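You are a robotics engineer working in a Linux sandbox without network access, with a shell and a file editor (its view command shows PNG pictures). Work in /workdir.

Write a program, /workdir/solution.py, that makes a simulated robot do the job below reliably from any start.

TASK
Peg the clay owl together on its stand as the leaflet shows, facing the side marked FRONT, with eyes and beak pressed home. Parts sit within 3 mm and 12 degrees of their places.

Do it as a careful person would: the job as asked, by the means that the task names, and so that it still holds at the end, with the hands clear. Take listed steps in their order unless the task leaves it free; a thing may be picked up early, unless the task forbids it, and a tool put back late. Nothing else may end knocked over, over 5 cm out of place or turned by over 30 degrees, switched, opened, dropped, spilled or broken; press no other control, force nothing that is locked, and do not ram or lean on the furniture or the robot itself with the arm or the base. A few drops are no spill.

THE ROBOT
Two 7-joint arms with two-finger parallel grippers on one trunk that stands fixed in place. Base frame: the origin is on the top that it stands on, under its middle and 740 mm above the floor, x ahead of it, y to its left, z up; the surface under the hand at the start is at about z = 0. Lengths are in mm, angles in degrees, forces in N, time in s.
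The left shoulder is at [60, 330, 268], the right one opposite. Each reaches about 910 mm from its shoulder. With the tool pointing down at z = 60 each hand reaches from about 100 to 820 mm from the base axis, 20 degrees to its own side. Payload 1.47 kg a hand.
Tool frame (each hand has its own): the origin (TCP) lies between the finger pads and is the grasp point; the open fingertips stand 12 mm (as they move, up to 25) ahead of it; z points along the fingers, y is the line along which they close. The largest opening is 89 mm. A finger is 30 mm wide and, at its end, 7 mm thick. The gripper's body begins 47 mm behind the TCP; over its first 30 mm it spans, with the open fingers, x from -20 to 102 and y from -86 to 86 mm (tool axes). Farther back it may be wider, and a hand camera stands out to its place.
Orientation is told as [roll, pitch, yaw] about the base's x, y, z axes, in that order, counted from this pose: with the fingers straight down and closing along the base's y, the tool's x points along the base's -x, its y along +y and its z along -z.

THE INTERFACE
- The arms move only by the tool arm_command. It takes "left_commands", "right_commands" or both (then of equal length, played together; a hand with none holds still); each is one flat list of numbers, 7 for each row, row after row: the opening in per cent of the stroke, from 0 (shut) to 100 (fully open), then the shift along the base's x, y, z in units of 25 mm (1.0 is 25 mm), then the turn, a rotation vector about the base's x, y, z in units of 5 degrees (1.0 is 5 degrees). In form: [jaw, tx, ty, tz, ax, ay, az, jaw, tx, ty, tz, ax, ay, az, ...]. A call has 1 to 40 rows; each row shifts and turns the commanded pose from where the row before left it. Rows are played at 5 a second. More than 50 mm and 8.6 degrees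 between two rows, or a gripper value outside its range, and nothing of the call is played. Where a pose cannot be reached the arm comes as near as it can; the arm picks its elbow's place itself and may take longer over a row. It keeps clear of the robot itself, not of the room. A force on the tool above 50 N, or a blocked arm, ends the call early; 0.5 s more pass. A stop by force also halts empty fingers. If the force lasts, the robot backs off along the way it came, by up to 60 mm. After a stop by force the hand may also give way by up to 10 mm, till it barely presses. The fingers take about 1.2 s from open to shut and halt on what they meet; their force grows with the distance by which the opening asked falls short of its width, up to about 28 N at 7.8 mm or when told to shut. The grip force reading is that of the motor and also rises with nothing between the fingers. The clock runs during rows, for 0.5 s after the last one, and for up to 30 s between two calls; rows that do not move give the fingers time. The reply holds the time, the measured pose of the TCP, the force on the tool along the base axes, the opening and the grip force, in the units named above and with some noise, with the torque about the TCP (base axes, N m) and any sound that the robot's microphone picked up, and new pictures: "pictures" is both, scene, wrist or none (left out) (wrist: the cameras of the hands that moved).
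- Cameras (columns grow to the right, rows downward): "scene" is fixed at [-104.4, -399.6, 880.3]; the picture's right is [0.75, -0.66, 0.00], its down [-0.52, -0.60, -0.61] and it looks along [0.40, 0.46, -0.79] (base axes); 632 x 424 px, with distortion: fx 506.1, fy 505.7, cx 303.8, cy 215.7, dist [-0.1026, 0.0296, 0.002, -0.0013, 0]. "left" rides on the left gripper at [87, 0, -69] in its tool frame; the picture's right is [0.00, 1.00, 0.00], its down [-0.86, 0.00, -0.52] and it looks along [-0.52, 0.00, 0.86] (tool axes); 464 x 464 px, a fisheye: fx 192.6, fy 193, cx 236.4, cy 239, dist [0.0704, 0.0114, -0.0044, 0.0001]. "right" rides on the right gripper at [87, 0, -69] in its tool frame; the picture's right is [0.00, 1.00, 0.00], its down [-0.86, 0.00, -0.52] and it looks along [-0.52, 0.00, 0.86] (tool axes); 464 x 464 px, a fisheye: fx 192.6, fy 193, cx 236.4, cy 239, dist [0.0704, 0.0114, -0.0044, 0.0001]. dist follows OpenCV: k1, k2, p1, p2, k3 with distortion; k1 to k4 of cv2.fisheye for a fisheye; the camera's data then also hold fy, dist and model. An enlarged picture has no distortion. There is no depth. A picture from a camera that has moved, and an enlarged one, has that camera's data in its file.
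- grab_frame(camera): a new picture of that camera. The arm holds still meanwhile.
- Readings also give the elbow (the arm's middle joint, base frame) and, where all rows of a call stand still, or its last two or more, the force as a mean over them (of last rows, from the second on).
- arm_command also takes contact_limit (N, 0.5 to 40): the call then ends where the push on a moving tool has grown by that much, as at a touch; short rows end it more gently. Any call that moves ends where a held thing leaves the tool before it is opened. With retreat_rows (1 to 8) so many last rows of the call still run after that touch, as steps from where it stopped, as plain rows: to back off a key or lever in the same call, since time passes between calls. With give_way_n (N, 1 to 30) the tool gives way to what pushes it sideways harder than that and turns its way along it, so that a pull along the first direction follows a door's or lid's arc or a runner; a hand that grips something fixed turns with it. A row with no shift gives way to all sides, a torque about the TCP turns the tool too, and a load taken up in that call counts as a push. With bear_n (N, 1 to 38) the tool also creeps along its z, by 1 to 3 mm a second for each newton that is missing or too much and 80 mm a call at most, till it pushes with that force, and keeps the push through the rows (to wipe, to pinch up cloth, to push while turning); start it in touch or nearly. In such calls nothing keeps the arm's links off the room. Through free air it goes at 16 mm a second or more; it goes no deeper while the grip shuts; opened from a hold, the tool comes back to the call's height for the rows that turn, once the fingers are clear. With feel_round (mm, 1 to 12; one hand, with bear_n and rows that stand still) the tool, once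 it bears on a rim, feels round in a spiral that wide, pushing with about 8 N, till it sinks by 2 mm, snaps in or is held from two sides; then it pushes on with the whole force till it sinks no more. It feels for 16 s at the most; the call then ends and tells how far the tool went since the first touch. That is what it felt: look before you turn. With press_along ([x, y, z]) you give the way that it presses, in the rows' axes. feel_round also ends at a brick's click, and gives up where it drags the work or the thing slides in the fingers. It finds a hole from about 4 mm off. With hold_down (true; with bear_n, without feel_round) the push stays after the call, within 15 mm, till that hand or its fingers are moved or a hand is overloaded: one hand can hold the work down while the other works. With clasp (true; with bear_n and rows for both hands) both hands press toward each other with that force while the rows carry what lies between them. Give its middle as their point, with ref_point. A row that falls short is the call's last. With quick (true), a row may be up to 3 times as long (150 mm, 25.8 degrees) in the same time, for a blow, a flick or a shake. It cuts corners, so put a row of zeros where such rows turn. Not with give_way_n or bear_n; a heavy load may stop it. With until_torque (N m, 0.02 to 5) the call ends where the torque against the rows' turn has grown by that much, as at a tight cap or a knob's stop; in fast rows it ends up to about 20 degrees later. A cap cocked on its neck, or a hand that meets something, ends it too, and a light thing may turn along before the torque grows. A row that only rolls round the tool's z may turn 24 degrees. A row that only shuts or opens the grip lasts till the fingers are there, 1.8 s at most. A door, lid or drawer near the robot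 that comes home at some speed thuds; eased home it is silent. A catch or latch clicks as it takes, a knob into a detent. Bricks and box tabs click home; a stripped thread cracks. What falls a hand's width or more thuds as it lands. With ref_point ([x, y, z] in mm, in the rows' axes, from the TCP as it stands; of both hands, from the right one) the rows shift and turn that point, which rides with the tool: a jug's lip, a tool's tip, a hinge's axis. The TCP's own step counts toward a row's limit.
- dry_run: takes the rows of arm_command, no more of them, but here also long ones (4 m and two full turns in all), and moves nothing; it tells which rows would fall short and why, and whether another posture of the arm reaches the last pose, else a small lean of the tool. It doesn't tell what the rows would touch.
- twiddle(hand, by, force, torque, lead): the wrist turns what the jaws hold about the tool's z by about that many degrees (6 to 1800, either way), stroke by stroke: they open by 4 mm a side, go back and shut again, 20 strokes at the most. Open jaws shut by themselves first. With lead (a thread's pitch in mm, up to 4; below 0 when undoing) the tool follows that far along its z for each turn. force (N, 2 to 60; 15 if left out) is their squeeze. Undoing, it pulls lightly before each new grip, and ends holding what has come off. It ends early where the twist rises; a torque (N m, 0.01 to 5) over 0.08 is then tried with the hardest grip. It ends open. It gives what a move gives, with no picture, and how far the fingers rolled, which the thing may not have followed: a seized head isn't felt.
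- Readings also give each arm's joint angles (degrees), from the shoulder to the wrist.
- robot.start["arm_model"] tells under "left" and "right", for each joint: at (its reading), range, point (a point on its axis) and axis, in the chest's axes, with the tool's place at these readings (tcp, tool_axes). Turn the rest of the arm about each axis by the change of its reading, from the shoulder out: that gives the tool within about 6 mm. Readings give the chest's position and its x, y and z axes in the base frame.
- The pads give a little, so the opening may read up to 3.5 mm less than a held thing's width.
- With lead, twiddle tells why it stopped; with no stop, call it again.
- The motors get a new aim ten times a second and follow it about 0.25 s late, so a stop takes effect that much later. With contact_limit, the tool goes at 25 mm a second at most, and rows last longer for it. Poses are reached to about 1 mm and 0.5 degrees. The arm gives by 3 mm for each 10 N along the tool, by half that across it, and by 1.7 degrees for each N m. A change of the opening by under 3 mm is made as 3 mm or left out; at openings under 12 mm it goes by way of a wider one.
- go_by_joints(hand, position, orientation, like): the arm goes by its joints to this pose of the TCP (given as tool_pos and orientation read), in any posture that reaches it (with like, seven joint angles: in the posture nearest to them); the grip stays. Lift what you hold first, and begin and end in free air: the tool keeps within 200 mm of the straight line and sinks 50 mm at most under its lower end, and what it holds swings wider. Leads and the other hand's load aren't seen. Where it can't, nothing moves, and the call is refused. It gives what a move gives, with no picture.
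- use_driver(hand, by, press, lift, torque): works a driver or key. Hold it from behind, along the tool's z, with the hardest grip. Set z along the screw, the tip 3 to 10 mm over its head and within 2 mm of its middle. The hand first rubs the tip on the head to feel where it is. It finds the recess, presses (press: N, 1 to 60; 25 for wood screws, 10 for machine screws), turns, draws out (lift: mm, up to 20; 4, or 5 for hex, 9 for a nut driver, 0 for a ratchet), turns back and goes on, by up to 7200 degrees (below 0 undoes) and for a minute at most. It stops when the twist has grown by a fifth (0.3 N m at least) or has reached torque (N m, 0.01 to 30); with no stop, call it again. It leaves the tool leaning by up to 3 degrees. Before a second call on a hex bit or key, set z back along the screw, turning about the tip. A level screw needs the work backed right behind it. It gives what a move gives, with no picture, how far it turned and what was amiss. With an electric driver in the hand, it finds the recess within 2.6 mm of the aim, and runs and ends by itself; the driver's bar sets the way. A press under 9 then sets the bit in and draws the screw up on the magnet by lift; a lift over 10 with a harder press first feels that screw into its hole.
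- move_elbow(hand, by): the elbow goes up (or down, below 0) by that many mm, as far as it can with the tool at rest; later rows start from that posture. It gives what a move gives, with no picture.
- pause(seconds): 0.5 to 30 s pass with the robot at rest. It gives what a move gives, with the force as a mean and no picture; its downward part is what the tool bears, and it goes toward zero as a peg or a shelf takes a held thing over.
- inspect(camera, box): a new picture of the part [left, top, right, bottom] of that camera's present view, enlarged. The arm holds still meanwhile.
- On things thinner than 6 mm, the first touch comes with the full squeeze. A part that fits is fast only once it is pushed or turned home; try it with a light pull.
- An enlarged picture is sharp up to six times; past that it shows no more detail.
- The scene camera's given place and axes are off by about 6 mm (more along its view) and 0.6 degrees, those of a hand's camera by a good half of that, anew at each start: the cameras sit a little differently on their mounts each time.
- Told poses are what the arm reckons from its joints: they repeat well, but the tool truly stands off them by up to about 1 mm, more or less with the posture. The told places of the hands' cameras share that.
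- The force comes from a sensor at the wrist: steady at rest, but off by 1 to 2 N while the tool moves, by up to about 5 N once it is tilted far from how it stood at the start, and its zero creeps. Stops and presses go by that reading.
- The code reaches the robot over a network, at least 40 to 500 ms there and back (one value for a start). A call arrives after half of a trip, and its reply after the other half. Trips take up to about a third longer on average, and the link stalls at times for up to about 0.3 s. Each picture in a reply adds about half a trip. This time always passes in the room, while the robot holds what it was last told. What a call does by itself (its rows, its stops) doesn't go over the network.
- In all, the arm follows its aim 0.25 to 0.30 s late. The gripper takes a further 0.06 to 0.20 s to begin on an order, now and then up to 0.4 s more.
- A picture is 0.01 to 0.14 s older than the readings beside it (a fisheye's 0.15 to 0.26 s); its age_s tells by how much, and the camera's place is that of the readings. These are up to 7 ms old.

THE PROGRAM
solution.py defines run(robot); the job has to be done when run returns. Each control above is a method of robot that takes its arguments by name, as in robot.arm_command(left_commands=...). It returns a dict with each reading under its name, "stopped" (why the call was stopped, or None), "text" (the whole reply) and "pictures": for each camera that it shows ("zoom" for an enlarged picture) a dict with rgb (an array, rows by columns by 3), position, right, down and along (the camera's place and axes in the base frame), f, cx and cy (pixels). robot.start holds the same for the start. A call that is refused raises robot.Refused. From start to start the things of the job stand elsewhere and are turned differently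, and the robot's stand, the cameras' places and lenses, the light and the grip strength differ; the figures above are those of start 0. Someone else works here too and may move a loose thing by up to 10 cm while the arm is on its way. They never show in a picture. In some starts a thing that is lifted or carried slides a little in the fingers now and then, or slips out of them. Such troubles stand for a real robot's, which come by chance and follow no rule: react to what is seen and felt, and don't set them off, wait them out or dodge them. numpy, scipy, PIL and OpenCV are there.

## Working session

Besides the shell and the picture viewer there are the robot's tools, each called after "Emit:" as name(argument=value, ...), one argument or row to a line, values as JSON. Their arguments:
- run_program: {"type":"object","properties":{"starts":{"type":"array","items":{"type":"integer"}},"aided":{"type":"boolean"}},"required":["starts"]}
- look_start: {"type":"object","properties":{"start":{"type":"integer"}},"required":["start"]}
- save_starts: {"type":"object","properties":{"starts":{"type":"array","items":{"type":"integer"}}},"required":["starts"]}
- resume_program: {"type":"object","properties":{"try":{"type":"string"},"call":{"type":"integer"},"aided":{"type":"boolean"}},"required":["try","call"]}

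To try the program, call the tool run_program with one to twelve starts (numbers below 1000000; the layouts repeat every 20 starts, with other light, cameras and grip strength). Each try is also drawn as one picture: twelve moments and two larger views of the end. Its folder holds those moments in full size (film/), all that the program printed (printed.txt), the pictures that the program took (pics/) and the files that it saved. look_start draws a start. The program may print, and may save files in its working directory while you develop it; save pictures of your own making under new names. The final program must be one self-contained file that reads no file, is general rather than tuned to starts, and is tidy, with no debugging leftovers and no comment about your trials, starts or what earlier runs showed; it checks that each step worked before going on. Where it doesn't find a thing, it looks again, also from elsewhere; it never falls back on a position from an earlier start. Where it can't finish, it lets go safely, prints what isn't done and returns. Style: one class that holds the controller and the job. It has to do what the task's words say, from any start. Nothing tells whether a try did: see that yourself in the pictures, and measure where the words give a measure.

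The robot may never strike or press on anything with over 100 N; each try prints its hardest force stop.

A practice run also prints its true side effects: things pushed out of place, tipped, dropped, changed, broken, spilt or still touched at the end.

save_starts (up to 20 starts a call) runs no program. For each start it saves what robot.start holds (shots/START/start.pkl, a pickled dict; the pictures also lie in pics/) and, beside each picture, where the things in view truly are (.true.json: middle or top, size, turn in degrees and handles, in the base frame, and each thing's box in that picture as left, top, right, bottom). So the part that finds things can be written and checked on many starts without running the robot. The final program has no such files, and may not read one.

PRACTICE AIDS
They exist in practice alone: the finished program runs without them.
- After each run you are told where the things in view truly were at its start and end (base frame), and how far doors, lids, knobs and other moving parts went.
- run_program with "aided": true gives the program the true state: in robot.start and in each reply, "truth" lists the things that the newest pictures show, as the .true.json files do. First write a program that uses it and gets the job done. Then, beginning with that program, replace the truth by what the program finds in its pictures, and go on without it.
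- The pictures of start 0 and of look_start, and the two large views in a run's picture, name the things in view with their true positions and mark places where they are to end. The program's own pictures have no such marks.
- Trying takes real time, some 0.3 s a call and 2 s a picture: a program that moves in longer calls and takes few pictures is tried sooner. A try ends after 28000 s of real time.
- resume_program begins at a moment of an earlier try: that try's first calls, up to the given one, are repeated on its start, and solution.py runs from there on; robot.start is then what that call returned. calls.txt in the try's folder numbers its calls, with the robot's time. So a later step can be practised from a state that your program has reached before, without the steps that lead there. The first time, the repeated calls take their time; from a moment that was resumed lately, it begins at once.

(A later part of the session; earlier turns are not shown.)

```bash
cd /workdir && cat src/h_builder.py | sed -n 1,330p
```

```text
class OwlBuilder:
    """Finds the parts, plans the arms' moves and pegs the owl together."""

    def __init__(self, robot):
        self.robot, self.reply = robot, robot.start
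        self.random = np.random.default_rng(1)
        self.jaws = {hand: 100.0 for hand in HANDS}
        self.held = {hand: None for hand in HANDS}
        self.things, self.walls, self.wall_solids, self.obstacles, self.strains = [], [], [], [], {}
        self.edges, self.setbacks, self.layings, self.shovings = None, [], 0, 0
        self.oriented = self.meeting = self.snapped = False
        pictures = robot.start["pictures"]
        self.gains = {camera: white_balance(picture["rgb"]) for camera, picture in pictures.items()}
        self.lenses = {hand: lens_of(pictures[hand]) for hand in HANDS}
        self.told_mounts = {hand: inverse(self.tool(hand)) @ camera_pose(pictures[hand]) for hand in HANDS}
        self.mounts = {hand: np.eye(4) for hand in HANDS}
        self.first_views = {camera: self.view_of(camera, picture) for camera, picture in pictures.items()}

    # ------------------------------------------------------------ readings and plain moves

    def tool(self, hand):
        return tool_pose(self.reply, hand)

    def joints(self, hand):
        return np.array(self.reply[hand + "_joint angles"], float)

    def width(self, hand):
        return self.reply[hand + "_width"]

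    def force(self, hand):
        return np.array(self.reply[hand + "_force"], float)

    def place(self, thing, T):
        """Notes a thing's new pose; the parts that it carries go along."""
        for part in self.things:
            if part.step and part.step.carrier == thing.kind:
                self.place(part, T @ inverse(thing.T) @ part.T)
        thing.T = T

    def note(self, reply):
        """Takes in new readings (after a slip, once the jaws have shut); tells whether the call ran to its end."""
        self.reply = self.robot.pause(seconds=1.5) if "left the tool" in str(reply["stopped"]) else reply
        self.snapped |= "snap" in str(reply.get("heard"))
        for hand, thing in self.held.items():
            if thing:
                self.place(thing, self.tool(hand) @ thing.grip)
        if reply["stopped"]: LOG("STOP", reply["stopped"][:90])  #DEV
        if "out of reach" in reply["text"]: LOG("SHORT", [l for l in reply["text"].split("\n") if "reach" in l or "angles" in l])  #DEV
        return not reply["stopped"] and "out of reach" not in reply["text"]

    def rows(self, hand, way, step):
        """Rows that take the tool straight from pose to pose, so many mm in each."""
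        rows, A = [], self.tool(hand)
        for B in np.reshape(way, (-1, 4, 4)):
            shift, turned = B[:3, 3] - A[:3, 3], turn_vector(B[:3, :3] @ A[:3, :3].T)
            count = int(max(1, np.ceil(norm(shift) / step), np.ceil(norm(turned) / 8)))
            rows += [[self.jaws[hand], *shift / count / 25, *turned / count / 5]] * count
            A = B
        return rows

    def can_follow(self, hand, way):
        reply = self.robot.dry_run(**{hand + "_commands": np.ravel(self.rows(hand, way, 30)[:40]).tolist()})
        if "would fall short" in reply["text"]: LOG("DRY", reply["text"][:250])  #DEV
        return "would meet" not in reply["text"]

    def move(self, hand, way, step=30.0, rest=0, **options):
        """Moves the tool along a way, then holds it for some rows; tells whether nothing stopped it."""
        rows = self.rows(hand, way, step) + [[self.jaws[hand]] + [0] * 6] * rest
        calls = [{hand + "_commands": np.ravel(rows[i:i + 40]).tolist()} for i in range(0, len(rows), 40)]
        return all(self.note(self.robot.arm_command(**commands, **options)) for commands in calls)

    def shift(self, hand, *shifts, **options):
        """Shifts the tool's aim by one vector after the other."""
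        return self.move(hand, [shifted(self.tool(hand), by) for by in np.cumsum(shifts, 0)], **options)

    def bear(self, hand, force, rest=2):
        """Shifts the aim of a tool that is in touch, so that the force on it comes closer to the given one."""
        self.shift(hand, (self.force(hand) - force) * ARM_GIVE, step=2, rest=rest)

    def load(self, hand):
        """The downward force on a tool at rest."""
        self.note(self.robot.pause(seconds=1))
        return -self.reply.get(hand + "_mean force", self.force(hand))[2]

    def set_jaws(self, hand, opening):
        wanted = float(np.clip(100 * opening / STROKE, 0, 100))
        if wanted != self.jaws[hand]:
            self.jaws[hand] = wanted
            self.move(hand, [], rest=3)

    # ------------------------------------------------------------ keeping clear

    def named(self, kind):
        return next((thing for thing in self.things if thing.kind == kind), None)

    def standing(self, but=None):
        """The known things that are in no hand."""
        return [t for t in self.things if t is not but and all(t is not h for h in self.held.values())]

    def map_obstacles(self):
        self.strains = {}
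        self.obstacles = self.walls + TRUNK_BOXES
        for thing in self.standing():
            if thing.kind == "leaflet":
                self.obstacles.append(box(thing.T @ spin(Y * 28), (-2, -215, 0), (300, 215, 303)))
            elif thing.shape.grips:
                self.obstacles.append(box(thing.T, thing.shape.hull.min(0), thing.shape.hull.max(0)))
            else:
                self.obstacles += [box(thing.T, p.middle - p.half, p.middle + p.half) for p in thing.shape.pieces[:3]]

    def on_tool(self, hand):
        """Balls that cover a hand and what it holds."""
        balls, thing = hand_balls(self.width(hand)), self.held[hand]
        return np.r_[[[*apply(thing.grip, thing.shape.middle), thing.shape.reach]], balls] if thing else balls

    def ball_room(self, centres, radii, floor):
        """The least room that balls keep from the obstacles and from a height."""
        distance, low = centres[..., 2] - floor, max(floor + 10, (centres[..., 2] - radii).min() - 30)
        for block in self.obstacles:
            if block.top > low:
                distance = np.minimum(distance, box_distance(block, centres))
        return (distance - radii).min(-1)

    def room(self, hand, joints, working=False, other=None):
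        """The room that an arm has to spare in each of some postures, also toward its limits and singular postures.

        At work the hand itself is checked elsewhere; on the way it keeps above all loose things, and clear
        of the other arm, which has the given postures or stands as it does."""
        centres, radii, links = arm_balls(hand, joints, hand_balls(24) if working else self.on_tool(hand))
        outer = (links >= 2) & (links < (8 if working else 9))
        margins = np.select([links == 8, links == 6], [10, 12 if working else 22], 32)
        room = [self.ball_room(centres[:, outer], (radii + margins)[outer], 10 if working else FLIGHT_FLOOR),
                2 * (joint_room(np.atleast_2d(joints)) - 12), 300 * (agility(hand, joints) - 0.095)]
        for link, (first, last), gap in SELF_GAPS:
            a, b = links == link, (first <= links) & (links <= last)
            room.append(2 * (ball_gap(centres[:, a], radii[a], centres[:, b], radii[b]) - gap))
        theirs, their_radii, their_links = arm_balls(OTHER[hand], self.joints(OTHER[hand]) if other is None else other,
                                                     self.on_tool(OTHER[hand]))
        wanted = [(8, 8, 42)] if not working else MEETING_GAPS if self.meeting else [(8, 1, 42)]
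        for our_last, their_last, gap in wanted:
            a, b = (2 <= links) & (links <= our_last), their_links <= their_last
            room += [ball_gap(centres[:, a], radii[a], balls[b], their_radii[b]) - gap for balls in theirs]
        return np.min(room, 0)

    def strain(self, hand, joints, working=False, other=None):
        """How awkward postures are; inf where they cannot be taken."""
        room, sag = self.room(hand, joints, working, other), elbow_sag(hand, joints)
        wound = (joints[:, 2] / 115) ** 4 + 2 * (joints[:, 5] < 0)
        return np.where((room > 0) & (sag < 65), 4 * ramp(room, 30, 0) ** 2 + (sag / 28) ** 2 + wound, np.inf)

    def try_sweeps(self, hand, starts, ends):
        """The postures in which the arm ends as its tool goes the way of some sweeps, and what each costs."""
        count = int((np.abs(ends - starts) * JOINT_EFFORT).max() / 4) + 3
        track = np.r_[starts[None], follow(hand, starts, tool_of(hand, np.linspace(starts, ends, count)[1:]))]
        room = self.room(hand, track.reshape(-1, 7)).reshape(count, -1)
        free = (room >= np.minimum(np.maximum.accumulate(room) - 2, 0)).all(0) & (room[-1] > 0)
        free &= np.abs(np.diff(track, axis=0)).max((0, 2)) < 15
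        cost = 0.5 + effort(starts, ends) + 2 * ramp(room[count // 5:], 25, 0).max(0)
        return track[-1], np.where(free, cost, np.inf)

    def route(self, hand, goals, costs, judge):
        """Sweeps that take the tool to where a goal posture has it, and the arm to a posture that the judge likes.

        The arm places its elbow itself, by the least motion of its joints; so a tree of foreseen postures is grown."""
        nodes = [Record(joints=self.joints(hand), cost=0, legs=[], tried=np.zeros(len(goals)))]
        spurned = np.zeros(len(goals))
        for attempt in range(14):
            joints = np.array([node.joints for node in nodes])
            hope = effort(joints[:, None], goals) + [0.5 * node.cost + node.tried for node in nodes]
            hope += costs + spurned + self.random.normal(0, 0.3 + 0.1 * attempt, hope.shape)
            starts, chosen = np.unravel_index(np.argsort(hope, axis=None)[:16], hope.shape)
            ends, spent = self.try_sweeps(hand, joints[starts], goals[chosen])
            total = spent + costs[chosen] + [nodes[i].cost for i in starts]
            if total.min() < np.inf:
                total[total < np.inf] += judge(ends[total < np.inf])
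            if total.min() < np.inf:
                k = total.argmin()
                return nodes[starts[k]].legs + [(joints[starts[k]], goals[chosen[k]])]
            for i, k in zip(starts, chosen):
                nodes[i].tried[k] = 100
            spurned += 0.6 * attempt * (effort(goals[:, None], goals[chosen]).min(1) < 1.2)
            share = self.random.uniform(0.1, 1, (8, len(starts), 1))
            aims = (joints[starts] + share * (goals[chosen] - joints[starts])).reshape(-1, 7)
            aims += self.random.normal(0, 18 + 2 * attempt, aims.shape) / JOINT_EFFORT
            aims = aims[self.strain(hand, aims) < np.inf][:20]
            if len(aims):
                starts = effort(joints[:, None], aims).argmin(0)
                for i, aim, end, cost in zip(starts, aims, *self.try_sweeps(hand, joints[starts], aims)):
                    if cost < np.inf:
                        nodes.append(Record(joints=end, cost=nodes[i].cost + cost, tried=np.zeros(len(goals)),
                                            legs=nodes[i].legs + [(joints[i], aim)]))
        LOG("no route", hand, len(nodes), len(goals))  #DEV
        return None

    def go(self, hand, goals, costs, judge):
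        """Takes an arm through free air to about one of some postures; tells whether it got there."""
        for _ in range(4):
            legs = self.route(hand, goals, costs, judge)
            if not legs:
                return False
            for i, leg in enumerate(legs):
                way = sweep(hand, *leg)
                track = follow(hand, self.joints(hand), way)[:, 0]
                if i and self.room(hand, track).min() < -4 or not self.move(hand, way, step=48, rest=1):
                    break
                if np.abs(track[-1] - self.joints(hand)).max() > 8: LOG("QERR", hand, leg[0].round(), track[-1].round(), (self.joints(hand) - track[-1]).round(), self.room(hand, track).min())  #DEV
            else:
                if judge(self.joints(hand)[None])[0] < np.inf:
                    return True
        return False

    def go_to_any(self, options, other=None):
        """Takes a hand to one of its tool poses, given as {hand: (poses, costs)}; gives the hand, or None."""
        found = []
        for hand, (poses, costs) in options.items():
            joints, which = postures(hand, poses, 18, 18, 40)
            costs = np.asarray(costs)[which] + (elbow_sag(hand, joints) / 28) ** 2
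            hope = costs + effort(self.joints(hand), joints)
            order = np.argsort(hope)[:1500]
            strain = self.strain(hand, joints[order], other=other) if len(order) else np.zeros(0)
            order, strain = order[strain < np.inf][:300], strain[strain < np.inf][:300]
            if len(order):
                found.append(((hope[order] + strain).min(), hand, joints[order], costs[order] + strain / 2))
        for _, hand, goals, costs in sorted(found, key=lambda f: f[0]):
            if self.go(hand, goals, costs, partial(self.strain, hand, other=other)):
                return hand
        return None

    def make_way(self, hand, other):
        """Parks an arm clear of the given postures of the other one, on its own side if it can."""
        places = list(product((150, 280, 400, 520), (260, 360, 460), (240, 380, 500), range(-135, 136, 45)))
        poses = [pose((x, -y * SIDE[hand], z), turn(Z * yaw) @ TOOL_DOWN) for x, y, z, yaw in places]
        if self.go_to_any({hand: (poses, [-y / 100 for _, y, _, _ in places])}, other):
            return True
        goals, judge = self.random.normal(self.joints(hand), 30, (500, 7)), partial(self.strain, hand, other=other)
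        goals = goals[judge(goals) < np.inf]
        return len(goals) and self.go(hand, goals, tool_of(hand, goals)[:, 1, 3] * SIDE[hand] / 100, judge)

    def track(self, hand, joints, way):
        """The postures, as (steps, N, 7), in which an arm at work follows a way from N given ones, and their strain."""
        steps = [T for A, B in zip(way, way[1:]) for T in straight(A, B, 25, 8)]
        track = np.r_[joints[None], follow(hand, joints, steps)]
        strain = self.strain(hand, track.reshape(-1, 7), True).reshape(len(track), -1).max(0)
        return track, np.where(np.abs(np.diff(track, axis=0)).max((0, 2)) < 20, strain, np.inf)

    def tracks_out(self, hand, way):
        """All tracks on which an arm can follow a way out into open air, and their strain."""
        joints = postures(hand, way[0], 8)[0]
        joints = joints[self.strain(hand, joints, True) < np.inf] if len(joints) else joints
        if not len(joints):
            return None, np.array([np.inf])
        track, strain = self.track(hand, joints, way)
        centres, radii, links = arm_balls(hand, track[-1], np.zeros((0, 4)))
        high = self.ball_room(centres[:, links >= 5], radii[links >= 5] + 32, FLIGHT_FLOOR) > 0
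        return track, np.where(high, strain, np.inf)

    def stage(self, hand, way):
        """Takes the hand to the outer end of a way, in a posture from which it can follow the way in."""
        self.map_obstacles()
        track, strain = self.tracks_out(hand, way)
        if strain.min() == np.inf:
            return False
        track, strain, other = track[:, strain < np.inf], strain[strain < np.inf], OTHER[hand]
        likely = track[:, np.argmin(strain + effort(self.joints(hand), track[-1]))]
        for attempt in range(1 if self.meeting else 3):
            if attempt == 2:
                self.make_way(hand, None)
            if attempt or self.crowds(hand, likely):
                swept = np.r_[likely, np.linspace(self.joints(hand), likely[-1], 5)]
                if not (self.make_way(other, swept) or self.make_way(other, likely)):
                    continue
            if self.go(hand, track[-1], strain / 2, lambda joints: self.track(hand, joints, way[::-1])[1]):
                inward = self.track(hand, self.joints(hand)[None], way[::-1])[0][:, 0]
                clear = not self.crowds(hand, inward) or self.make_way(other, inward)
                return clear and self.can_follow(hand, way[::-1])
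        return False

    def crowds(self, hand, track):
        """Whether the other arm is in the way of any of these postures."""
        centres, radii, _ = arm_balls(hand, track, self.on_tool(hand))
        theirs, their_radii, links = arm_balls(OTHER[hand], self.joints(OTHER[hand]), self.on_tool(OTHER[hand]))
        return not self.meeting and ball_gap(centres, radii, theirs[0, links >= 2], their_radii[links >= 2]).min() < 55

    # ------------------------------------------------------------ looking

    def view_of(self, camera, picture):
        T = camera_pose(picture)
        if camera in HANDS:
            T = pose((self.tool(camera) @ self.told_mounts[camera])[:3, 3], T[:3, :3]) @ self.mounts[camera]
        return Record(rgb=np.float32(picture["rgb"] * self.gains[camera]), T=T, lens=lens_of(picture), hand=camera,
                      robot=robot_solids(self.reply) + [(np.eye(4), TRUNK.pieces)], slack=(0.6, 0.06), shown=None)

    def camera(self, hand):
        return Record(T=self.tool(hand) @ self.told_mounts[hand] @ self.mounts[hand], lens=self.lenses[hand])

    def frame(self, hand):
        return self.view_of(hand, self.robot.grab_frame(camera=hand)["pictures"][hand])

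    def zoom(self, hand, point, size):
        """An enlarged view of what lies within so many mm about a point."""
        camera = self.camera(hand)
        half = np.clip(np.arctan(size / 2 / norm(point - camera.T[:3, 3])) * camera.lens.K[0, 0], 38, 130)
        middle = np.clip(project(camera, point), half, 464 - half)
        edges = np.r_[middle - half, middle + half].round().astype(int).tolist()
        return self.view_of(hand, self.robot.inspect(camera=hand, box=edges)["pictures"]["zoom"])

    def sees(self, hand, point, solids, farthest=420):
        camera = self.camera(hand).T
        way = point - camera[:3, 3]
        return (norm(way) < farthest and angle_between(way, camera[:3, 2]) < 45
                and not hidden(camera[:3, 3], point + 12 * all_round(6), robot_solids(self.reply), 6).any()
                and not hidden(camera[:3, 3], point[None], solids).any())

    def aim(self, points, earlier=(), hands=HANDS, heights=(52, 75), distance=250, but=None, other=None):
        """Brings a free hand's camera to where it sees the points from a new side; gives that hand, or None."""
        self.map_obstacles()
        points = np.atleast_2d(points)
        hands = [hand for hand in hands if not self.held[hand]]
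        solids = as_solids(t for t in self.things if t is not but) + [(np.eye(4), TRUNK.pieces)]
        solids += robot_solids(self.reply, [hand for hand in HANDS if hand not in hands])
        sides = []
        for around, height in product(np.arange(0, 360, 15) + self.random.uniform(0, 15), heights):
            side = turn(Z * around) @ turn(-Y * height) @ X
            cost = 25 * hidden(points[0] + side * distance, points, solids, 1.0, 3.0).mean()
            for view in earlier:
                cost += 12 * ramp(abs(unit(view.T[:3, 3] - points[0]) @ side), 0.4, 1) ** 2
            sides.append((cost, side))
        sides.sort(key=lambda s: s[0])
```

```bash
cd /workdir && cat src/h_builder.py | sed -n 330,600p
```

```text
        sides.sort(key=lambda s: s[0])
        for chosen, reach in ((sides[:len(sides) // 2], distance), (sides, 1.4 * distance)):
            cameras = np.array([pose(points[0] + side * reach, turn_onto(Z, -side)) for _, side in chosen])
            cameras = (cameras[:, None] @ CAMERA_TURNS).reshape(-1, 4, 4)
            costs = np.repeat([cost for cost, _ in chosen], len(CAMERA_TURNS))
            hand = self.go_to_any({h: (cameras @ inverse(self.told_mounts[h]), costs) for h in hands}, other)
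            if hand:
                return hand
        return None

    def look_round(self, point, size, count, views=(), **options):
        """Adds enlarged views of a point, from different sides, till there are so many."""
        views = list(views)
        for _ in range(count - len(views)):
            hand = self.aim(point, views, **options)
            if hand:
                views.append(self.zoom(hand, point, size))
        return views

    # ------------------------------------------------------------ learning what is where

    def find_room(self, frames):
        """Finds the walls, the stand, the leaflet and the peg blocks, as far as they are not known."""
        self.edges, (left_wall, right_wall) = table_edges(frames)
        (_, right), (far, left) = self.edges
        spans = (((far - 8, -2000, -50), (2000, 2000, 2000)),
                 ((-2000, left - 5, -50), (2000, 2000, 2000 if left_wall else 60)),
                 ((-2000, -2000, -50), (2000, right + 5, 2000 if right_wall else 60)))
        self.walls = [box(np.eye(4), *span) for span in spans]
        self.wall_solids = [(np.eye(4), [piece(corners(*span), None) for span in spans])]
        self.find_fixtures(frames)

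    def find_fixtures(self, frames):
        for kind in FOOTPRINTS:
            T = None if self.named(kind) else find_fixture(kind, frames, self.standing(), self.edges)
            if T is not None:
                self.things.append(new_thing(kind, T, (8, 8, 0.25, 0.1, 0.1, 4)))

    def fit_fixture(self, thing, views, turns, mounts=None):
        """Fits a large thing closely, trying it turned in so many ways."""
        trials = [new_thing(thing.kind, thing.T @ spin(Z * 360 * k / turns), thing.doubt) for k in range(turns)]
        for trial in trials:
            trial.mounts = mounts and dict(mounts)
            adjust([trial], views, self.standing(thing), (14, 9, 6, 3, 2, 1, 1), trial.mounts)
        best = max(trials, key=lambda trial: trial.agreement)
        LOG("fixture", thing.kind, best.T[:3, 3], [round(t.agreement, 2) for t in trials])  #DEV
        if not mounts: SHOW(thing.kind, views, [best])  #DEV
        if best.agreement > 0.4:
            thing.T, thing.agreement = best.T, best.agreement
            if mounts:
                mounts.update(best.mounts)

    def finger_view(self, hand):
        """A camera's view of its own fingertips, as if the hand were high above the room."""
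        view = self.zoom(hand, apply(self.tool(hand), (15, 0, 5)), 135)
        view.T, view.slack, view.robot = ALOFT @ inverse(self.tool(hand)) @ view.T, (0.15, 0.05), []
        return view

    def calibrate(self):
        """Measures the stand, and by it and the fingers how each camera sits on its hand."""
        stand, views, close = self.named("stand"), [], []
        self.mounts = {hand: np.eye(4) for hand in HANDS}
        for hand in HANDS:
            self.set_jaws(hand, STROKE)
            own = []
            for count, heights in ((2, (60, 85)), (4, (38, 50))):
                own = self.look_round(apply(stand.T, 45 * Z), 200, count, own, hands=[hand], heights=heights, but=stand)
                close.append(self.finger_view(hand))
            views += own
            self.make_way(hand, None)
        self.fit_fixture(stand, views, 4, self.mounts)
        for view in views + close:
            view.T = view.T @ self.mounts[view.hand]
        fingers = Record(shape=FINGER_SIDES, T=ALOFT, doubt=(0.01, 0.01))
        adjust([stand, fingers], views + close, self.standing(stand), (4, 3, 2, 1, 1), self.mounts)
        SHOW("calib", views + close, [stand, fingers]) if not setattr(fingers, "kind", "stand") else 0; LOG("fingers", fingers.agreement, stand.T[:3, 3])  #DEV
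        LOG("mounts", [(m[:3, 3], turn_vector(m[:3, :3])) for m in self.mounts.values()])  #DEV
        return stand.agreement > 0.6

    def overlook(self, spread):
        """Wide views of the whole table from above."""
        frames = []
        (_, right), (far, left) = self.edges
        for hand, y in (("left", min(left - 250, 280)), ("right", max(right + 250, -280))):
            for x in (170, far - 300):
                point = np.array([x, y, 0]) + self.random.uniform(-spread, spread, 3) * [1, 2, 0]
                if self.aim(point, hands=[hand], heights=(80,), distance=380):
                    frames.append(self.frame(hand))
        return frames

    def in_sight(self, frame, points, farthest, but=None):
        eye, solids = frame.T[:3, 3], frame.robot + as_solids(t for t in self.things if t is not but)
        return ((angle_between(points - eye, frame.T[:3, 2]) < 58) & (norm(points - eye) < farthest)
                & ~hidden(eye, points, solids, 3, 25))

    def search(self, earlier):
        """More wide views, of the places that the earlier ones show least."""
        (_, right), (far, left) = self.edges
        places = np.array(list(product(np.arange(0, far - 20, 30), np.arange(right + 30, min(left, 600), 30), [10])))
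        near, frames = np.exp(-(norm(places[:, None] - places) / 90) ** 2), []
        odds = np.where(hidden(np.array([100, 0, 900]), places, as_solids(self.things)), 0.05, 1)
        for _ in range(4):
            shown = sum(self.in_sight(frame, places, 520) for frame in earlier + frames)
            k = (near @ (odds * 0.2 ** shown) * self.random.uniform(0.8, 1, len(places))).argmax()
            odds *= 1 - 0.9 * near[k]
            hand = self.aim(places[k], heights=(80, 55), distance=380)
            frames += [self.frame(hand)] if hand else []
        return frames

    def missing(self):
        kinds = [step.kind for step in STEPS]
        return [kind for kind in SHAPES if sum(t.kind == kind for t in self.things) < kinds.count(kind)]

    def spots(self, frames):
        """Places where wide views show clay that belongs to no known thing, the likeliest first."""
        spots = []
        for frame in frames:
            for patch in patches(from_above(frame), self.things, 5):
                place = patch.place[:2]
                if (place > np.maximum(self.edges[0] + 15, (-60, -900))).all() and (place < self.edges[1] - 20).all():
                    spot = next((s for s in spots if s.colour == patch.colour
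                                 and off_line(patch, s.place) < 12 + 0.4 * np.sqrt(s.area)), None)
                    if spot is None:
                        spots.append(spot := Record(**vars(patch), lines=[], views=[]))
                    spot.lines.append(patch)
                    place = crossing(spot.lines)
                    spot.place = place if 0 < place[2] < 130 else min(spot.lines, key=lambda p: p.way[2]).place
                    spot.area = np.median([p.area for p in spot.lines])
        for spot in spots:
            smear = spot.area < 900 and distance_to(as_solids(self.supports()), spot.place) < 12
            doubt = 1 if spot.colour != "grey" else 20 if smear else 2
            spot.odds = min(spot.area, 300) * min(len(spot.lines), 3) / doubt
        return sorted(spots, key=lambda spot: -spot.odds)

    def supports(self):
        return [t for t in self.things if t.kind in ("stand", "low block", "tall block")]

    def new_eye_signs(self, views, z):
        parts = as_solids(t for t in self.things if t.shape.grips)
        return [sign for sign in eye_signs(views, z) if distance_to(parts, sign.place) > 3]

    def guesses_at(self, spot, seen, kinds):
        """Kinds and poses of parts that may lie at a spot, going by the patches seen in each of its views."""
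        for sign in self.new_eye_signs(spot.views, spot.place[2]) if "eye" in kinds and spot.area < 1200 else ():
            if norm(sign.place - spot.place) < 35:
                yield from product(["eye"], sign.poses)
        sets = [s for s in product(*[s[:4] for s in seen if s]) if len(s) > 1]
        if sets:
            lines = min(sets, key=lambda s: sum(off_line(p, crossing(s)) + 0.1 * off_line(p, spot.place) for p in s))
            area = max(p.area for p in lines)
            kinds.sort(key=lambda k: abs(np.log(SHAPES[k].area / area))
                       + 3 * np.mean([SHAPES[k].colour != p.colour for p in lines]))
            yield from first_guesses(kinds, spot.views, self.things, crossing(lines), area, self.random)

    def look_at(self, spot, waiting):
        """Adds a view of a spot from a new side; the waiting spots share the look."""
        hand = self.aim(spot.place + 8 * Z, spot.views)
        for s in [spot] + waiting if hand else ():
            sight = self.camera(hand).T[:3, 3] - s.place
            if s is spot or (len(s.views) < 2 and len(s.lines) > 1 and unit(sight)[2] > 0.7
                             and self.sees(hand, s.place + 15 * Z, as_solids(self.things))
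                             and all(angle_between(sight, v.T[:3, 3] - s.place) > 30 for v in s.views)):
                s.views.append(self.zoom(hand, s.place, 50 + np.sqrt(s.area)))

    def examine(self, spot, waiting):
        """Looks closely at a spot, from more sides where it is not clear, and takes in the parts that lie there."""
        grey = spot.colour == "grey"
        for count, enough in ((2, 0.8), (3, 0.7), (5, 0.55)):
            while kinds := [kind for kind in self.missing() if (SHAPES[kind].colour == "grey") == grey]:
                for _ in range(count - len(spot.views)):
                    self.look_at(spot, waiting)
                seen = [[p for p in patches(view, self.things, 1.5, spot.place[2])
                         if (p.colour == "grey") == grey and p.area > 70
                         and off_line(p, spot.place) < 20 + 0.4 * np.sqrt(spot.area)] for view in spot.views]
                thing = best_fit(self.guesses_at(spot, seen, kinds), spot.views, self.things)
                if thing: LOG("examine", spot.place, spot.colour, round(spot.area), len(spot.views), (thing.kind, round(thing.agreement, 2), middle_of(thing), round(angle_between(thing.T[:3, 2], Z)), lowest(thing.shape, thing.T).round(1))); SHOW("examine", spot.views, [thing])  #DEV
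                if thing and thing.agreement > enough:
                    self.take_in(thing, spot.views)
                elif thing and thing.agreement > 0.3 or count == 2 and any(seen):
                    break
                else:
                    return

    def take_in(self, thing, views):
        """Adds a part to the known things; the body's front is told by its dots."""
        height = lowest(thing.shape, thing.T)
        if abs(height) < 2.4:
            thing.T = shifted(thing.T, -Z * height * 0.8)
        if thing.shape.twins == 0:
            thing.T = min((thing.T @ spin(Z * a) for a in range(180)), key=lambda T: abs(T[2, 0]))
        self.things.append(thing)
        for _ in range(4) if thing.kind == "body" else ():
            sides = thing.T, thing.T @ spin(Z * 180)
            front, back = ([c - 1.1 for c in (breast_contrast(T, view) for view in views) if c] for T in sides)
            LOG("dots", np.round(front, 2), np.round(back, 2))  #DEV
            if max(front + back, default=0) > 0.03:
                thing.T = sides[int(sum(back) > sum(front))]
                break
            views = self.look_round(middle_of(thing), 100, len(views) + 1, views, heights=(40,), but=thing)
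        thing.step = next((step for step in STEPS if not self.seated(step) and self.sits(thing, step)), None)

    def gather(self, frames=()):
        """Looks for the parts whose places are not known, from new places each time."""
        earlier = []
        for attempt in range(5):
            if not self.missing():
                return
            if attempt or not frames:
                frames = self.search(earlier) if attempt % 3 else self.overlook(25 * attempt)
            earlier += frames
            for frame in frames:
                self.unmoved(frame)
            self.find_fixtures(frames)
            spots = []
            for thing in self.supports():
                if not thing.agreement or attempt and "eye" in self.missing():
                    size = 2.3 * thing.shape.reach
                    views = self.look_round(middle_of(thing), size, 2 + attempt, distance=300, but=thing)
                    spots += self.new_eye_signs(views, 30)[:4]
                    if not thing.agreement:
                        self.fit_fixture(thing, views, 2 // thing.shape.twins)
            spots += self.spots(frames)[:18]
            LOG("spots", [(s.place.round(), s.colour, round(s.area), len(s.lines)) for s in spots])  #DEV
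            while spots:
                spot = spots.pop(0)
                if all(norm(middle_of(t) - spot.place) > 0.6 * t.shape.reach for t in self.things if t.shape.grips):
                    self.examine(spot, spots[:12])

    def forget(self, thing):
        LOG("forget", thing.kind)  #DEV
        self.things = [t for t in self.things if t is not thing]

    def unmoved(self, frame):
        """Forgets the loose things that a wide view shows to be gone; tells whether all are still there."""
        gone = []
        for thing in self.standing():
            points = apply(thing.T, thing.shape.core)
            shown = self.in_sight(frame, points, 25 * thing.shape.reach, thing)
            bare = likeness(sample(frame.rgb, project(frame, points)[None])[0], "green") > 0.5
            if thing.step is None and thing.kind != "stand" and (bare & shown).sum() > 0.35 * len(points):
                gone.append(thing)
        for thing in gone:
            self.forget(thing)
        return not gone

    def get_bearings(self):
        """Learns the room and the cameras' mounts, and finds all parts; tells whether the stand was found."""
        frames = list(self.first_views.values())
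        self.find_room(frames)
        for attempt in range(3):
            if self.named("stand") and self.calibrate():
                frames = self.overlook(0)
                self.forget(self.named("leaflet"))
                self.find_room(frames + [self.first_views["scene"]])
                self.gather(frames)
                return True
            frames += self.overlook(30 * attempt)
            self.things = []
            self.find_room(frames)
        return False
```

```bash
cd /workdir && sed -n 1,370p src/i_handling.py
```

```text
    # ------------------------------------------------------------ planning grasps

    def lying_site(self, thing):
        poses = twins_of(thing.shape, thing.T) if thing.shape.twins == 0 else [thing.T]
        return new_site(thing.shape, poses, self.solids_near(thing.T, thing), stays=thing.step is not None)

    def seat_site(self, thing, step):
        """A part's seat; at a cost, the hand need only have room to bring it somewhat short of it."""
        seat = self.seat_of(step)
        out = seat[:3, 2] * (step.slide + 10) - seat[:3, 1] * (4 if step.kind == "wing" else 0)
        shorts = {"eye": [(0, 0)], "beak": [(0, 0), (1.3, 5)]}.get(step.kind, [(0, 0), (2, 2.4), (4, 5), (6, 14)])
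        poses, costs, outs = zip(*[(T @ pose(Z * short), cost, out - seat[:3, 2] * short)
                                   for short, cost in shorts for T in twins_of(thing.shape, seat)])
        return new_site(thing.shape, poses, self.solids_near(seat, thing), costs, outs, play=3)

    def seat_of(self, step):
        return self.named(step.carrier).T @ step.seat

    def solids_near(self, T, but, within=180):
        near = [t for t in self.standing(but) if norm(middle_of(t) - T[:3, 3]) < within + t.shape.reach]
        near.sort(key=lambda t: norm(middle_of(t) - T[:3, 3]))
        return as_solids(near) + [(np.eye(4), TRUNK.pieces)] + self.wall_solids

    def way_out(self, tool, out, balls, points, solids):
        """A free way for the hand from a pose, first by the given shift and then on into open air."""
        hover = shifted(tool, out)
        ways = [Z, unit(Z - tool[:3, 2]), -tool[:3, 2]] + list(unit(ring(1, 1, 8)))
        stages = np.array([shifted(hover, way * length) for length in (5, 30, 55, 80, 110, 150) for way in ways])
        centres = balls[:, :3] @ tool[:3, :3].T + stages[:, None, :3, 3]
        free = (self.ball_room(centres, balls[:, 3] + 16, FLIGHT_FLOOR) > 0) & (pillar_gap(centres, balls[:, 3]) > 45)
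        for stage in stages[free][:8]:
            if gaps(points, straight(hover, stage, 12), solids).min() > 1.5:
                return [tool, hover, stage]
        return None

    def least_strain(self, hand, tool):
        """About how awkward it is for an arm to work with its tool at a pose; more so where that has failed."""
        key = hand, np.round(tool[:3, 1:] * (10, 10, 0.035)).astype(int).tobytes()
        if key not in self.strains:
            joints = postures(hand, tool)[0]
            self.strains[key] = self.strain(hand, joints, True).min() if len(joints) else np.inf
        return self.strains[key] + self.wariness(hand, tool)

    def wariness(self, hand, tool):
        """What it costs that a hand has already tried this step, the more so with its tool near this pose."""
        tried = [T for whose, T in self.setbacks if whose == hand]
        return sum(0.5 + 6 * ramp(norm(np.divide(apart(tool, T), (60, 30))), 1, 0.3) for T in tried)

    def access(self, hand, grasp, site, limit, thorough):
        """The best way for a hand to get to a site with a grasp, if that costs less than the limit."""
        costs, best = rough_costs(site, [grasp])[0], None
        for k in np.argsort(costs):
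            if costs[k] >= limit:
                break
            found = Record(cost=costs[k] + (0 if site.partner else self.least_strain(hand, site.poses[k] @ grasp.tool)))
            if thorough and found.cost < limit:
                if (hand, grasp.key, k) not in site.checked:
                    site.checked[hand, grasp.key, k] = self.close_check(hand, grasp, site, k)
                found = site.checked[hand, grasp.key, k]
            if found and found.cost < limit:
                best, limit = found, found.cost - 0.7
        return best

    def close_check(self, hand, grasp, site, k):
        """Checks all the way to one pose of a site, and finds how wide the jaws may open there."""
        tool, width, part = site.poses[k] @ grasp.tool, grasp.width, [(site.poses[k], site.shape.pieces)]
        if site.partner:
            return parting(site.shape, new_grasp(inverse(ALOFT) @ tool, width), site.partner)
        passage = [shifted(tool, site.outs[k] * share) for share in (0, 0.1, 0.25, 0.45, 0.7, 1)]
        least = width + max(grasp.play, site.play)
        points = hand_points(width, least, True)
        if gaps(points, tool, site.solids)[0] + grasp.slack < LEAST_GAP:
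            return None
        gap = gaps(points, passage, site.solids).min()
        if min(gap, gaps(hand_points(least, least, True), passage, part).min()) + grasp.slack < LEAST_GAP:
            return None
        middle = apply(inverse(grasp.tool), site.shape.middle)
        carried = np.zeros((0, 4)) if site.stays else [[*middle, site.shape.reach]]
        balls = np.r_[hand_balls(least + 7), WRIST_BALLS, carried]
        load = np.c_[apply(inverse(grasp.tool), site.shape.hull), np.zeros(len(site.shape.hull))]
        moving, solids = (points, site.solids + part) if site.stays else (np.r_[points, load], site.solids)
        way = self.way_out(tool, site.outs[k], balls, moving, solids)
        if way is None:
            return None
        opening = next((wide for wide in (least + 7, least + 4, least + 2) if min(gap, 1.9) - 0.1
                        < gaps(hand_points(width, wide, True), passage, site.solids).min()), least)
        strain = self.tracks_out(hand, way)[1]
        cost = (site.costs[k] + gap_cost(gap + grasp.slack) + strain.min() + 6 * ramp((strain < np.inf).sum(), 5, 1)
                + self.wariness(hand, tool) + sight_cost(passage[4], middle, site.solids))
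        return Record(cost=cost, way=way, opening=opening, T=site.poses[k])

    def serve(self, hand, grasp, sites, limit, thorough):
        """How a grasp serves at all of some sites, if that costs less than the limit."""
        found = Record(cost=grasp.cost, hand=hand, grasp=grasp, accesses=[], risk=0)
        for site in sites:
            access = self.access(hand, grasp, site, limit - found.cost, thorough)
            if not access:
                return None
            found.cost += access.cost
            found.accesses.append(access)
        return found

    def best_grasp(self, options, sites, hands, limit):
        """The hand and grasp that serve best at all of some sites, or None."""
        best = None
        for first in range(0, len(options), 24):
            batch = [g for g in options[first:first + 24] if g.bound < limit]
            for site in sites:
                batch = [g for g, costs in zip(batch, rough_costs(site, batch)) if g.cost + costs.min() < limit]
            for grasp, hand in product(batch, hands):
                found = self.serve(hand, grasp, sites, limit, False) and self.serve(hand, grasp, sites, limit, True)
                if found:
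                    best, limit = found, found.cost - 0.7
        return best

    def plan(self, thing, step):
        """How to pick a part up: for its seat, else for passing it on, else for laying it down elsewhere."""
        self.map_obstacles()
        shape, source, seat = thing.shape, self.lying_site(thing), self.seat_site(thing, step)
        options, laying = grasps(shape, thing.T), LAYING_COST * (1 + (self.layings + (step.kind == "beak")) / 2)
        best = self.best_grasp(options, [seat, source], HANDS, UTMOST_COST)
        if best: best.how = "direct"  #DEV
        for hand in HANDS if not best or best.cost > PASSING_COST + 6 else ():
            plain = self.best_grasp(options, [source], [hand], 45)
            takers = grasps(shape, self.seat_of(step))
            for _ in range(6) if plain else ():
                limit = (best.cost - 1 if best else 50) - PASSING_COST
                taker = self.best_grasp(takers, [seat], [OTHER[hand]], limit - plain.cost)
                if not taker:
                    break
                giver = self.best_grasp(options, [passing_site(shape, taker.grasp), source], [hand], limit - taker.cost)
                if giver:
                    best = Record(**{**vars(giver), "cost": giver.cost + taker.cost + PASSING_COST})
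                    best.how = "pass"  #DEV
                takers = [g for g in takers if norm(np.divide(apart(g.tool, taker.grasp.tool), (14, 35))) > 1]
            if plain and (not best or plain.cost + laying < best.cost):
                best = Record(**{**vars(plain), "cost": plain.cost + laying})
                best.how = "lay"  #DEV
        if not best or best.cost > laying + 10:
            options = sorted(options + grasps(shape, thing.T, makeshift_pinches), key=lambda g: g.bound)
            narrow = new_site(shape, source.poses, source.solids, 4, play=3)
            plain = self.best_grasp(options, [narrow], HANDS, best.cost - laying if best else 45)
            if plain: plain.how = "makeshift"  #DEV
            best = Record(**{**vars(plain), "cost": plain.cost + laying, "risk": plain.cost}) if plain else best
        return best

    def openness(self, thing, places):
        """How well the hands could get at a part at some places, and the room that it would have there."""
        room = distance_to(as_solids(self.standing(thing)) + [(np.eye(4), TRUNK.pieces)], places)
        wide = self.ball_room((places + 150 * Z)[:, None], 0, -100)
        arms = np.min([norm(places[:, :2] - shoulder(hand)[:2]) for hand in HANDS], 0)
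        remote = norm(places - self.named("stand").T[:3, 3]) / 30 + np.maximum(150 - places[:, 0], 0) / 2
        return np.minimum(room, 90) + np.minimum(wide, 200) / 3 + np.minimum(arms, 300) / 3 - remote, room

    def free_places(self, thing):
        """Places on the table with room round them, the best first."""
        places = np.array(list(product(np.arange(150, 560, 30.0), np.arange(-480, 481, 30.0), [10])))
        worth, room = self.openness(thing, places)
        order = np.argsort(self.random.uniform(0, 15, len(worth)) - worth)
        return places[order[room[order] > thing.shape.reach + 15], :2]

    def slides(self, thing, solids):
        """Level shifts by which a part can slide past all other things to a more open place, and their costs."""
        shape, middle, lengths = thing.shape, middle_of(thing), np.arange(10, 101, 10)
        load, holds = np.c_[shape.hull, np.zeros(len(shape.hull))], grasps(shape, thing.T)
        for way in ring(1, 0, 24) @ self.named("stand").T[:3, :3].T:
            places = middle + lengths[:, None] * way
            free = gaps(load, [shifted(thing.T, place - middle + Z) for place in places], solids) > -0.6
            free &= ((places[:, :2] > self.edges[0] + 60) & (places[:, :2] < self.edges[1] - 60)).all(1)
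            gains = self.openness(thing, places)[0] - self.openness(thing, middle[None])[0] + np.minimum(lengths, 30)
            gains[~np.logical_and.accumulate(free)] = 0
            if gains.max() > 5:
                shift = places[gains.argmax()] - middle
                hold = self.best_grasp(holds, [new_site(shape, [shifted(thing.T, shift)], solids)], HANDS, 15)
                yield shift, 10 * ramp(gains.max(), 120, 5) + (hold.cost if hold else 20) / 2

    def plan_shove(self, thing):
        """How to push a part that is hard to get at toward the open, as far as the hand has room; or None."""
        self.map_obstacles()
        solids, balls, options = self.solids_near(thing.T, thing, 280), hand_balls(24), []
        for shift, dislike in self.slides(thing, solids):
            for tool, cost in shoves(thing.shape, thing.T, unit(shift)):
                if gaps(hand_points(0, 0, False), tool, solids)[0] < 1:
                    continue
                passage = np.array(straight(tool, shifted(tool, shift + 8 * unit(shift)), 6))
                free = pillar_gap(balls[:, :3] @ tool[:3, :3].T + passage[:, None, :3, 3], balls[:, 3]) > 48
                free = np.logical_and.accumulate(free & (gaps(hand_points(0, 0, True), passage, solids) > 1))
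                if free[2]:
                    options.append(new_grasp(inverse(thing.T) @ tool, 0, cost + dislike + 15 * (1 - free.mean())))
                    options[-1].end = passage[free][-1]
        options.sort(key=lambda g: g.cost)
        site = new_site(thing.shape, [thing.T], solids, play=0, stays=True)
        while plan := self.best_grasp(options, [site], HANDS, 55):
            way = [plan.grasp.end] + plan.accesses[0].way
            if self.tracks_out(plan.hand, way)[1].min() < np.inf:
                return Record(hand=plan.hand, way=way, cost=plan.cost)
            options = [g for g in options if g is not plan.grasp]
        return None

    # ------------------------------------------------------------ handling parts

    def holds(self, hand):
        """Whether the part is still between the jaws; if not, its place is no longer known."""
        thing = self.held[hand]
        if thing and self.width(hand) < 1.2:
            LOG("LOST", thing.kind, self.width(hand))  #DEV
            self.held[hand] = None
            self.forget(thing)
        return self.held[hand] is not None

    def hold_of(self, hand):
        """The grasp that a hand has on its part, as last seen."""
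        thing, width = self.held[hand], round(self.width(hand) + 0.5)
        part = [(ALOFT @ thing.grip, thing.shape.pieces)]
        play = next((play for play in (3, 5, 8, 12, 20, 30) if width + play > 70
                     or gaps(hand_points(width + play, width + play, True), ALOFT, part)[0] > 0.4), 45)
        return new_grasp(inverse(thing.grip), width, 0, min(play, 81 - width), 0.9)

    def refit(self, thing, views, doubt, carrier=None):
        """Fits a part, and what is to carry it, to fresh views; tells whether it was found (None: it is hidden)."""
        trials = [new_thing(thing.kind, thing.T, doubt)]
        if carrier:
            trials.append(new_thing(carrier.kind, carrier.T, (0.9, 0.05) if carrier.kind == "stand" else (0.9, 2)))
        others = [t for t in self.things if t is not thing and t is not carrier]
        adjust(trials, views, others, (3.5, 2.5, 1.5, 1, 0.7, 0.5, 0.5))
        if trials[0].seen < 25:
            LOG("  hidden", thing.kind)  #DEV
            return None
        if trials[0].agreement < (0.7 if len(views) > 1 else 0.45):
            known = others + trials[1:]
            area = 2 * thing.shape.area
            guesses = first_guesses([thing.kind], views, known, middle_of(thing), area, self.random, thing.T)
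            found = best_fit(guesses, views, known)
            LOG("  sought", round(trials[0].agreement, 2), found and round(found.agreement, 2))  #DEV
            if found and found.agreement > max(trials[0].agreement + 0.1, 0.45 if len(views) > 1 else 0.8):
                trials[0].T = nearest_twin(thing.shape, found.T, thing.T)
                adjust(trials, views, others, (1.5, 1, 0.7, 0.5))
        LOG("  refit", thing.kind, len(views), [(round(t.agreement, 2), t.seen) for t in trials], *misfit(thing.shape, trials[0].T, thing.T)); SHOW(thing.kind, views, trials)  #DEV
        if trials[0].agreement < (0.45 if len(views) > 1 else 0.3):
            return False
        if carrier and trials[1].agreement > 0.3:
            self.place(carrier, trials[1].T)
        self.place(thing, trials[0].T)
        for hand in HANDS:
            if self.held[hand] is thing:
                thing.grip = inverse(self.tool(hand)) @ thing.T
        return True

    def close_up(self, hand, thing):
        view = self.zoom(hand, middle_of(thing), 2 * thing.shape.reach + 25)
        view.slack = (0.15, 0.03)
        return view

    def approach(self, hand, way):
        """Takes a hand to the last halt on its way in; whatever comes of it, the next try is to differ."""
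        self.setbacks.append((hand, way[-3]))
        if not self.stage(hand, way):
            LOG("  NOSTAGE")  #DEV
            return False
        if self.move(hand, way[-1]) and self.move(hand, way[-2], rest=2, contact_limit=10):
            return True
        self.move(hand, way[-1], step=8)
        return False

    def close_on(self, hand, thing, hover, tool):
        """Brings the open jaws round a part and shuts them; tells whether they hold it."""
        self.move(hand, [hover, tool], step=3, contact_limit=6)
        LOG("  down", self.tool(hand)[:3, 3] - tool[:3, 3], self.reply[hand + "_force"])  #DEV
        if apart(self.tool(hand), tool)[0] > 2.5:
            return False
        opening = self.width(hand)
        self.set_jaws(hand, 0)
        LOG("  width", self.width(hand), self.reply[hand + "_force"], self.reply[hand + "_grasp_force"])  #DEV
        if self.width(hand) < 1.2:
            self.set_jaws(hand, opening)
            return False
        if self.held[OTHER[hand]]:
            self.held[OTHER[hand]] = None
            self.set_jaws(OTHER[hand], self.width(OTHER[hand]) + 11)
        self.held[hand], thing.grip = thing, inverse(self.tool(hand)) @ thing.T
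        return True

    def ease_out(self, hand, top):
        """Pulls the held part steadily out of a top on which the other hand bears; the grip is renewed as it creeps."""
        thing, other = self.held[hand], OTHER[hand]
        for _ in range(5):
            width = round(self.width(hand))
            for _ in range(2):
                self.bear(hand, 0 * Z)
            self.held[hand] = None
            self.set_jaws(hand, width + 8)
            spare = apply(self.tool(hand), hand_points(width, width, False)[:, :3])[:, 2].min() - top - 1
            if not self.close_on(hand, thing, self.tool(hand), shifted(self.tool(hand), -min(spare, 6) * Z)):
                return
            for force in (14, 24, 28, 28, 28, 28):
                if self.force(other)[2] < force - 7:
                    self.bear(other, force * Z)
                    LOG("  bearing", self.force(other))  #DEV
            start = self.tool(hand)[2, 3]
            for _ in range(32):
                self.bear(hand, -13 * Z, rest=15)
                risen = self.tool(hand)[2, 3] - start
                LOG("  ease", round(risen, 1), self.force(hand), self.force(OTHER[hand]), self.width(hand))  #DEV
                if not self.holds(hand) or risen > 15:
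                    return
                if risen > 5 and self.force(hand)[2] < -4:
                    break
        self.held[hand] = None
        self.set_jaws(hand, self.width(hand) + 8)

    def hold_down(self, hand, block, passage):
        """Sets the shut fingers on a peg block, clear of the other hand's passage; gives the way back out, or None."""
        part, width = self.held[OTHER[hand]], round(self.width(OTHER[hand]))
        balls, into = hand_balls(width + 8), inverse(block.T)
        swept = np.concatenate([np.c_[apply(into @ T, balls[:, :3]), balls[:, 3]] for T in passage])
        solids = [(T, hand_pieces(width + 16)) for T in passage] + self.solids_near(block.T, block)
        options = bearings(block.shape, apply(into, middle_of(part)), swept)
        self.set_jaws(hand, 0)
        for _ in range(4):
            self.map_obstacles()
            self.obstacles += [box(passage[0], (-60, -70, -150), (60, 70, 0)),
                               box(passage[0], (0, -35, -130), (125, 35, -45))]
            site = new_site(block.shape, [block.T], solids, 0, 20 * Z, play=0, stays=True)
            plan = self.best_grasp(options, [site], [hand], 45)
            LOG("  HOLD", plan and (plan.cost, plan.accesses[0].way[0][:3, 2], apply(into @ plan.accesses[0].way[0], 25 * Z)))  #DEV
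            if plan and self.approach(hand, way := plan.accesses[0].way):
                self.move(hand, shifted(way[0], -3 * Z), step=3, contact_limit=4)
                return way
        return None

    def unplug(self, hand, hover, tare):
        """Frees the held part if it sticks in a peg block, which the other hand then holds down; or else lets go."""
        thing, tool, other = self.held[hand], self.tool(hand), OTHER[hand]
        for block in self.supports():
            if block.kind == "stand" or distance_to(as_solids([block]), apply(thing.T, -11 * Z)) > -0.5:
                continue
            self.shift(hand, 13 * Z, step=3)
            load = self.load(hand) - tare
            LOG("  load", round(load, 2))  #DEV
            if load < 0.8 or not self.holds(hand):
                return
            self.move(hand, tool, step=3, contact_limit=6)
            self.meeting = True
            way = self.hold_down(other, block, (tool, hover))
            if way:
                self.ease_out(hand, apply(block.T, block.shape.hull)[:, 2].max())
                for _ in range(2):
                    self.bear(other, 0 * Z)
                self.shift(other, 20 * Z, step=5)
                self.move(other, way[2], rest=1)
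            else:
                self.held[hand] = None
                self.set_jaws(hand, self.width(hand) + 8)
            self.meeting = False
            self.set_jaws(other, STROKE)
            self.map_obstacles()
            self.make_way(other, None)

    def take(self, hand, thing, access):
        """Picks a part up from where it lies."""
        tool, hover, stage = access.way
        self.set_jaws(hand, access.opening)
        self.setbacks.append((hand, tool))
        if not self.stage(hand, access.way) or not self.unmoved(self.frame(hand)):
            return
        before = apply(inverse(thing.T), apply(tool, 20 * Z))
        there = (self.move(hand, [stage, hover], rest=2, contact_limit=10)
                 and self.refit(thing, [self.close_up(hand, thing)], (0.8, 0.8, 0.3, 0.5, 0.5, 1.5)) is not False)
        shift = apply(thing.T, before) - apply(tool, 20 * Z)
```

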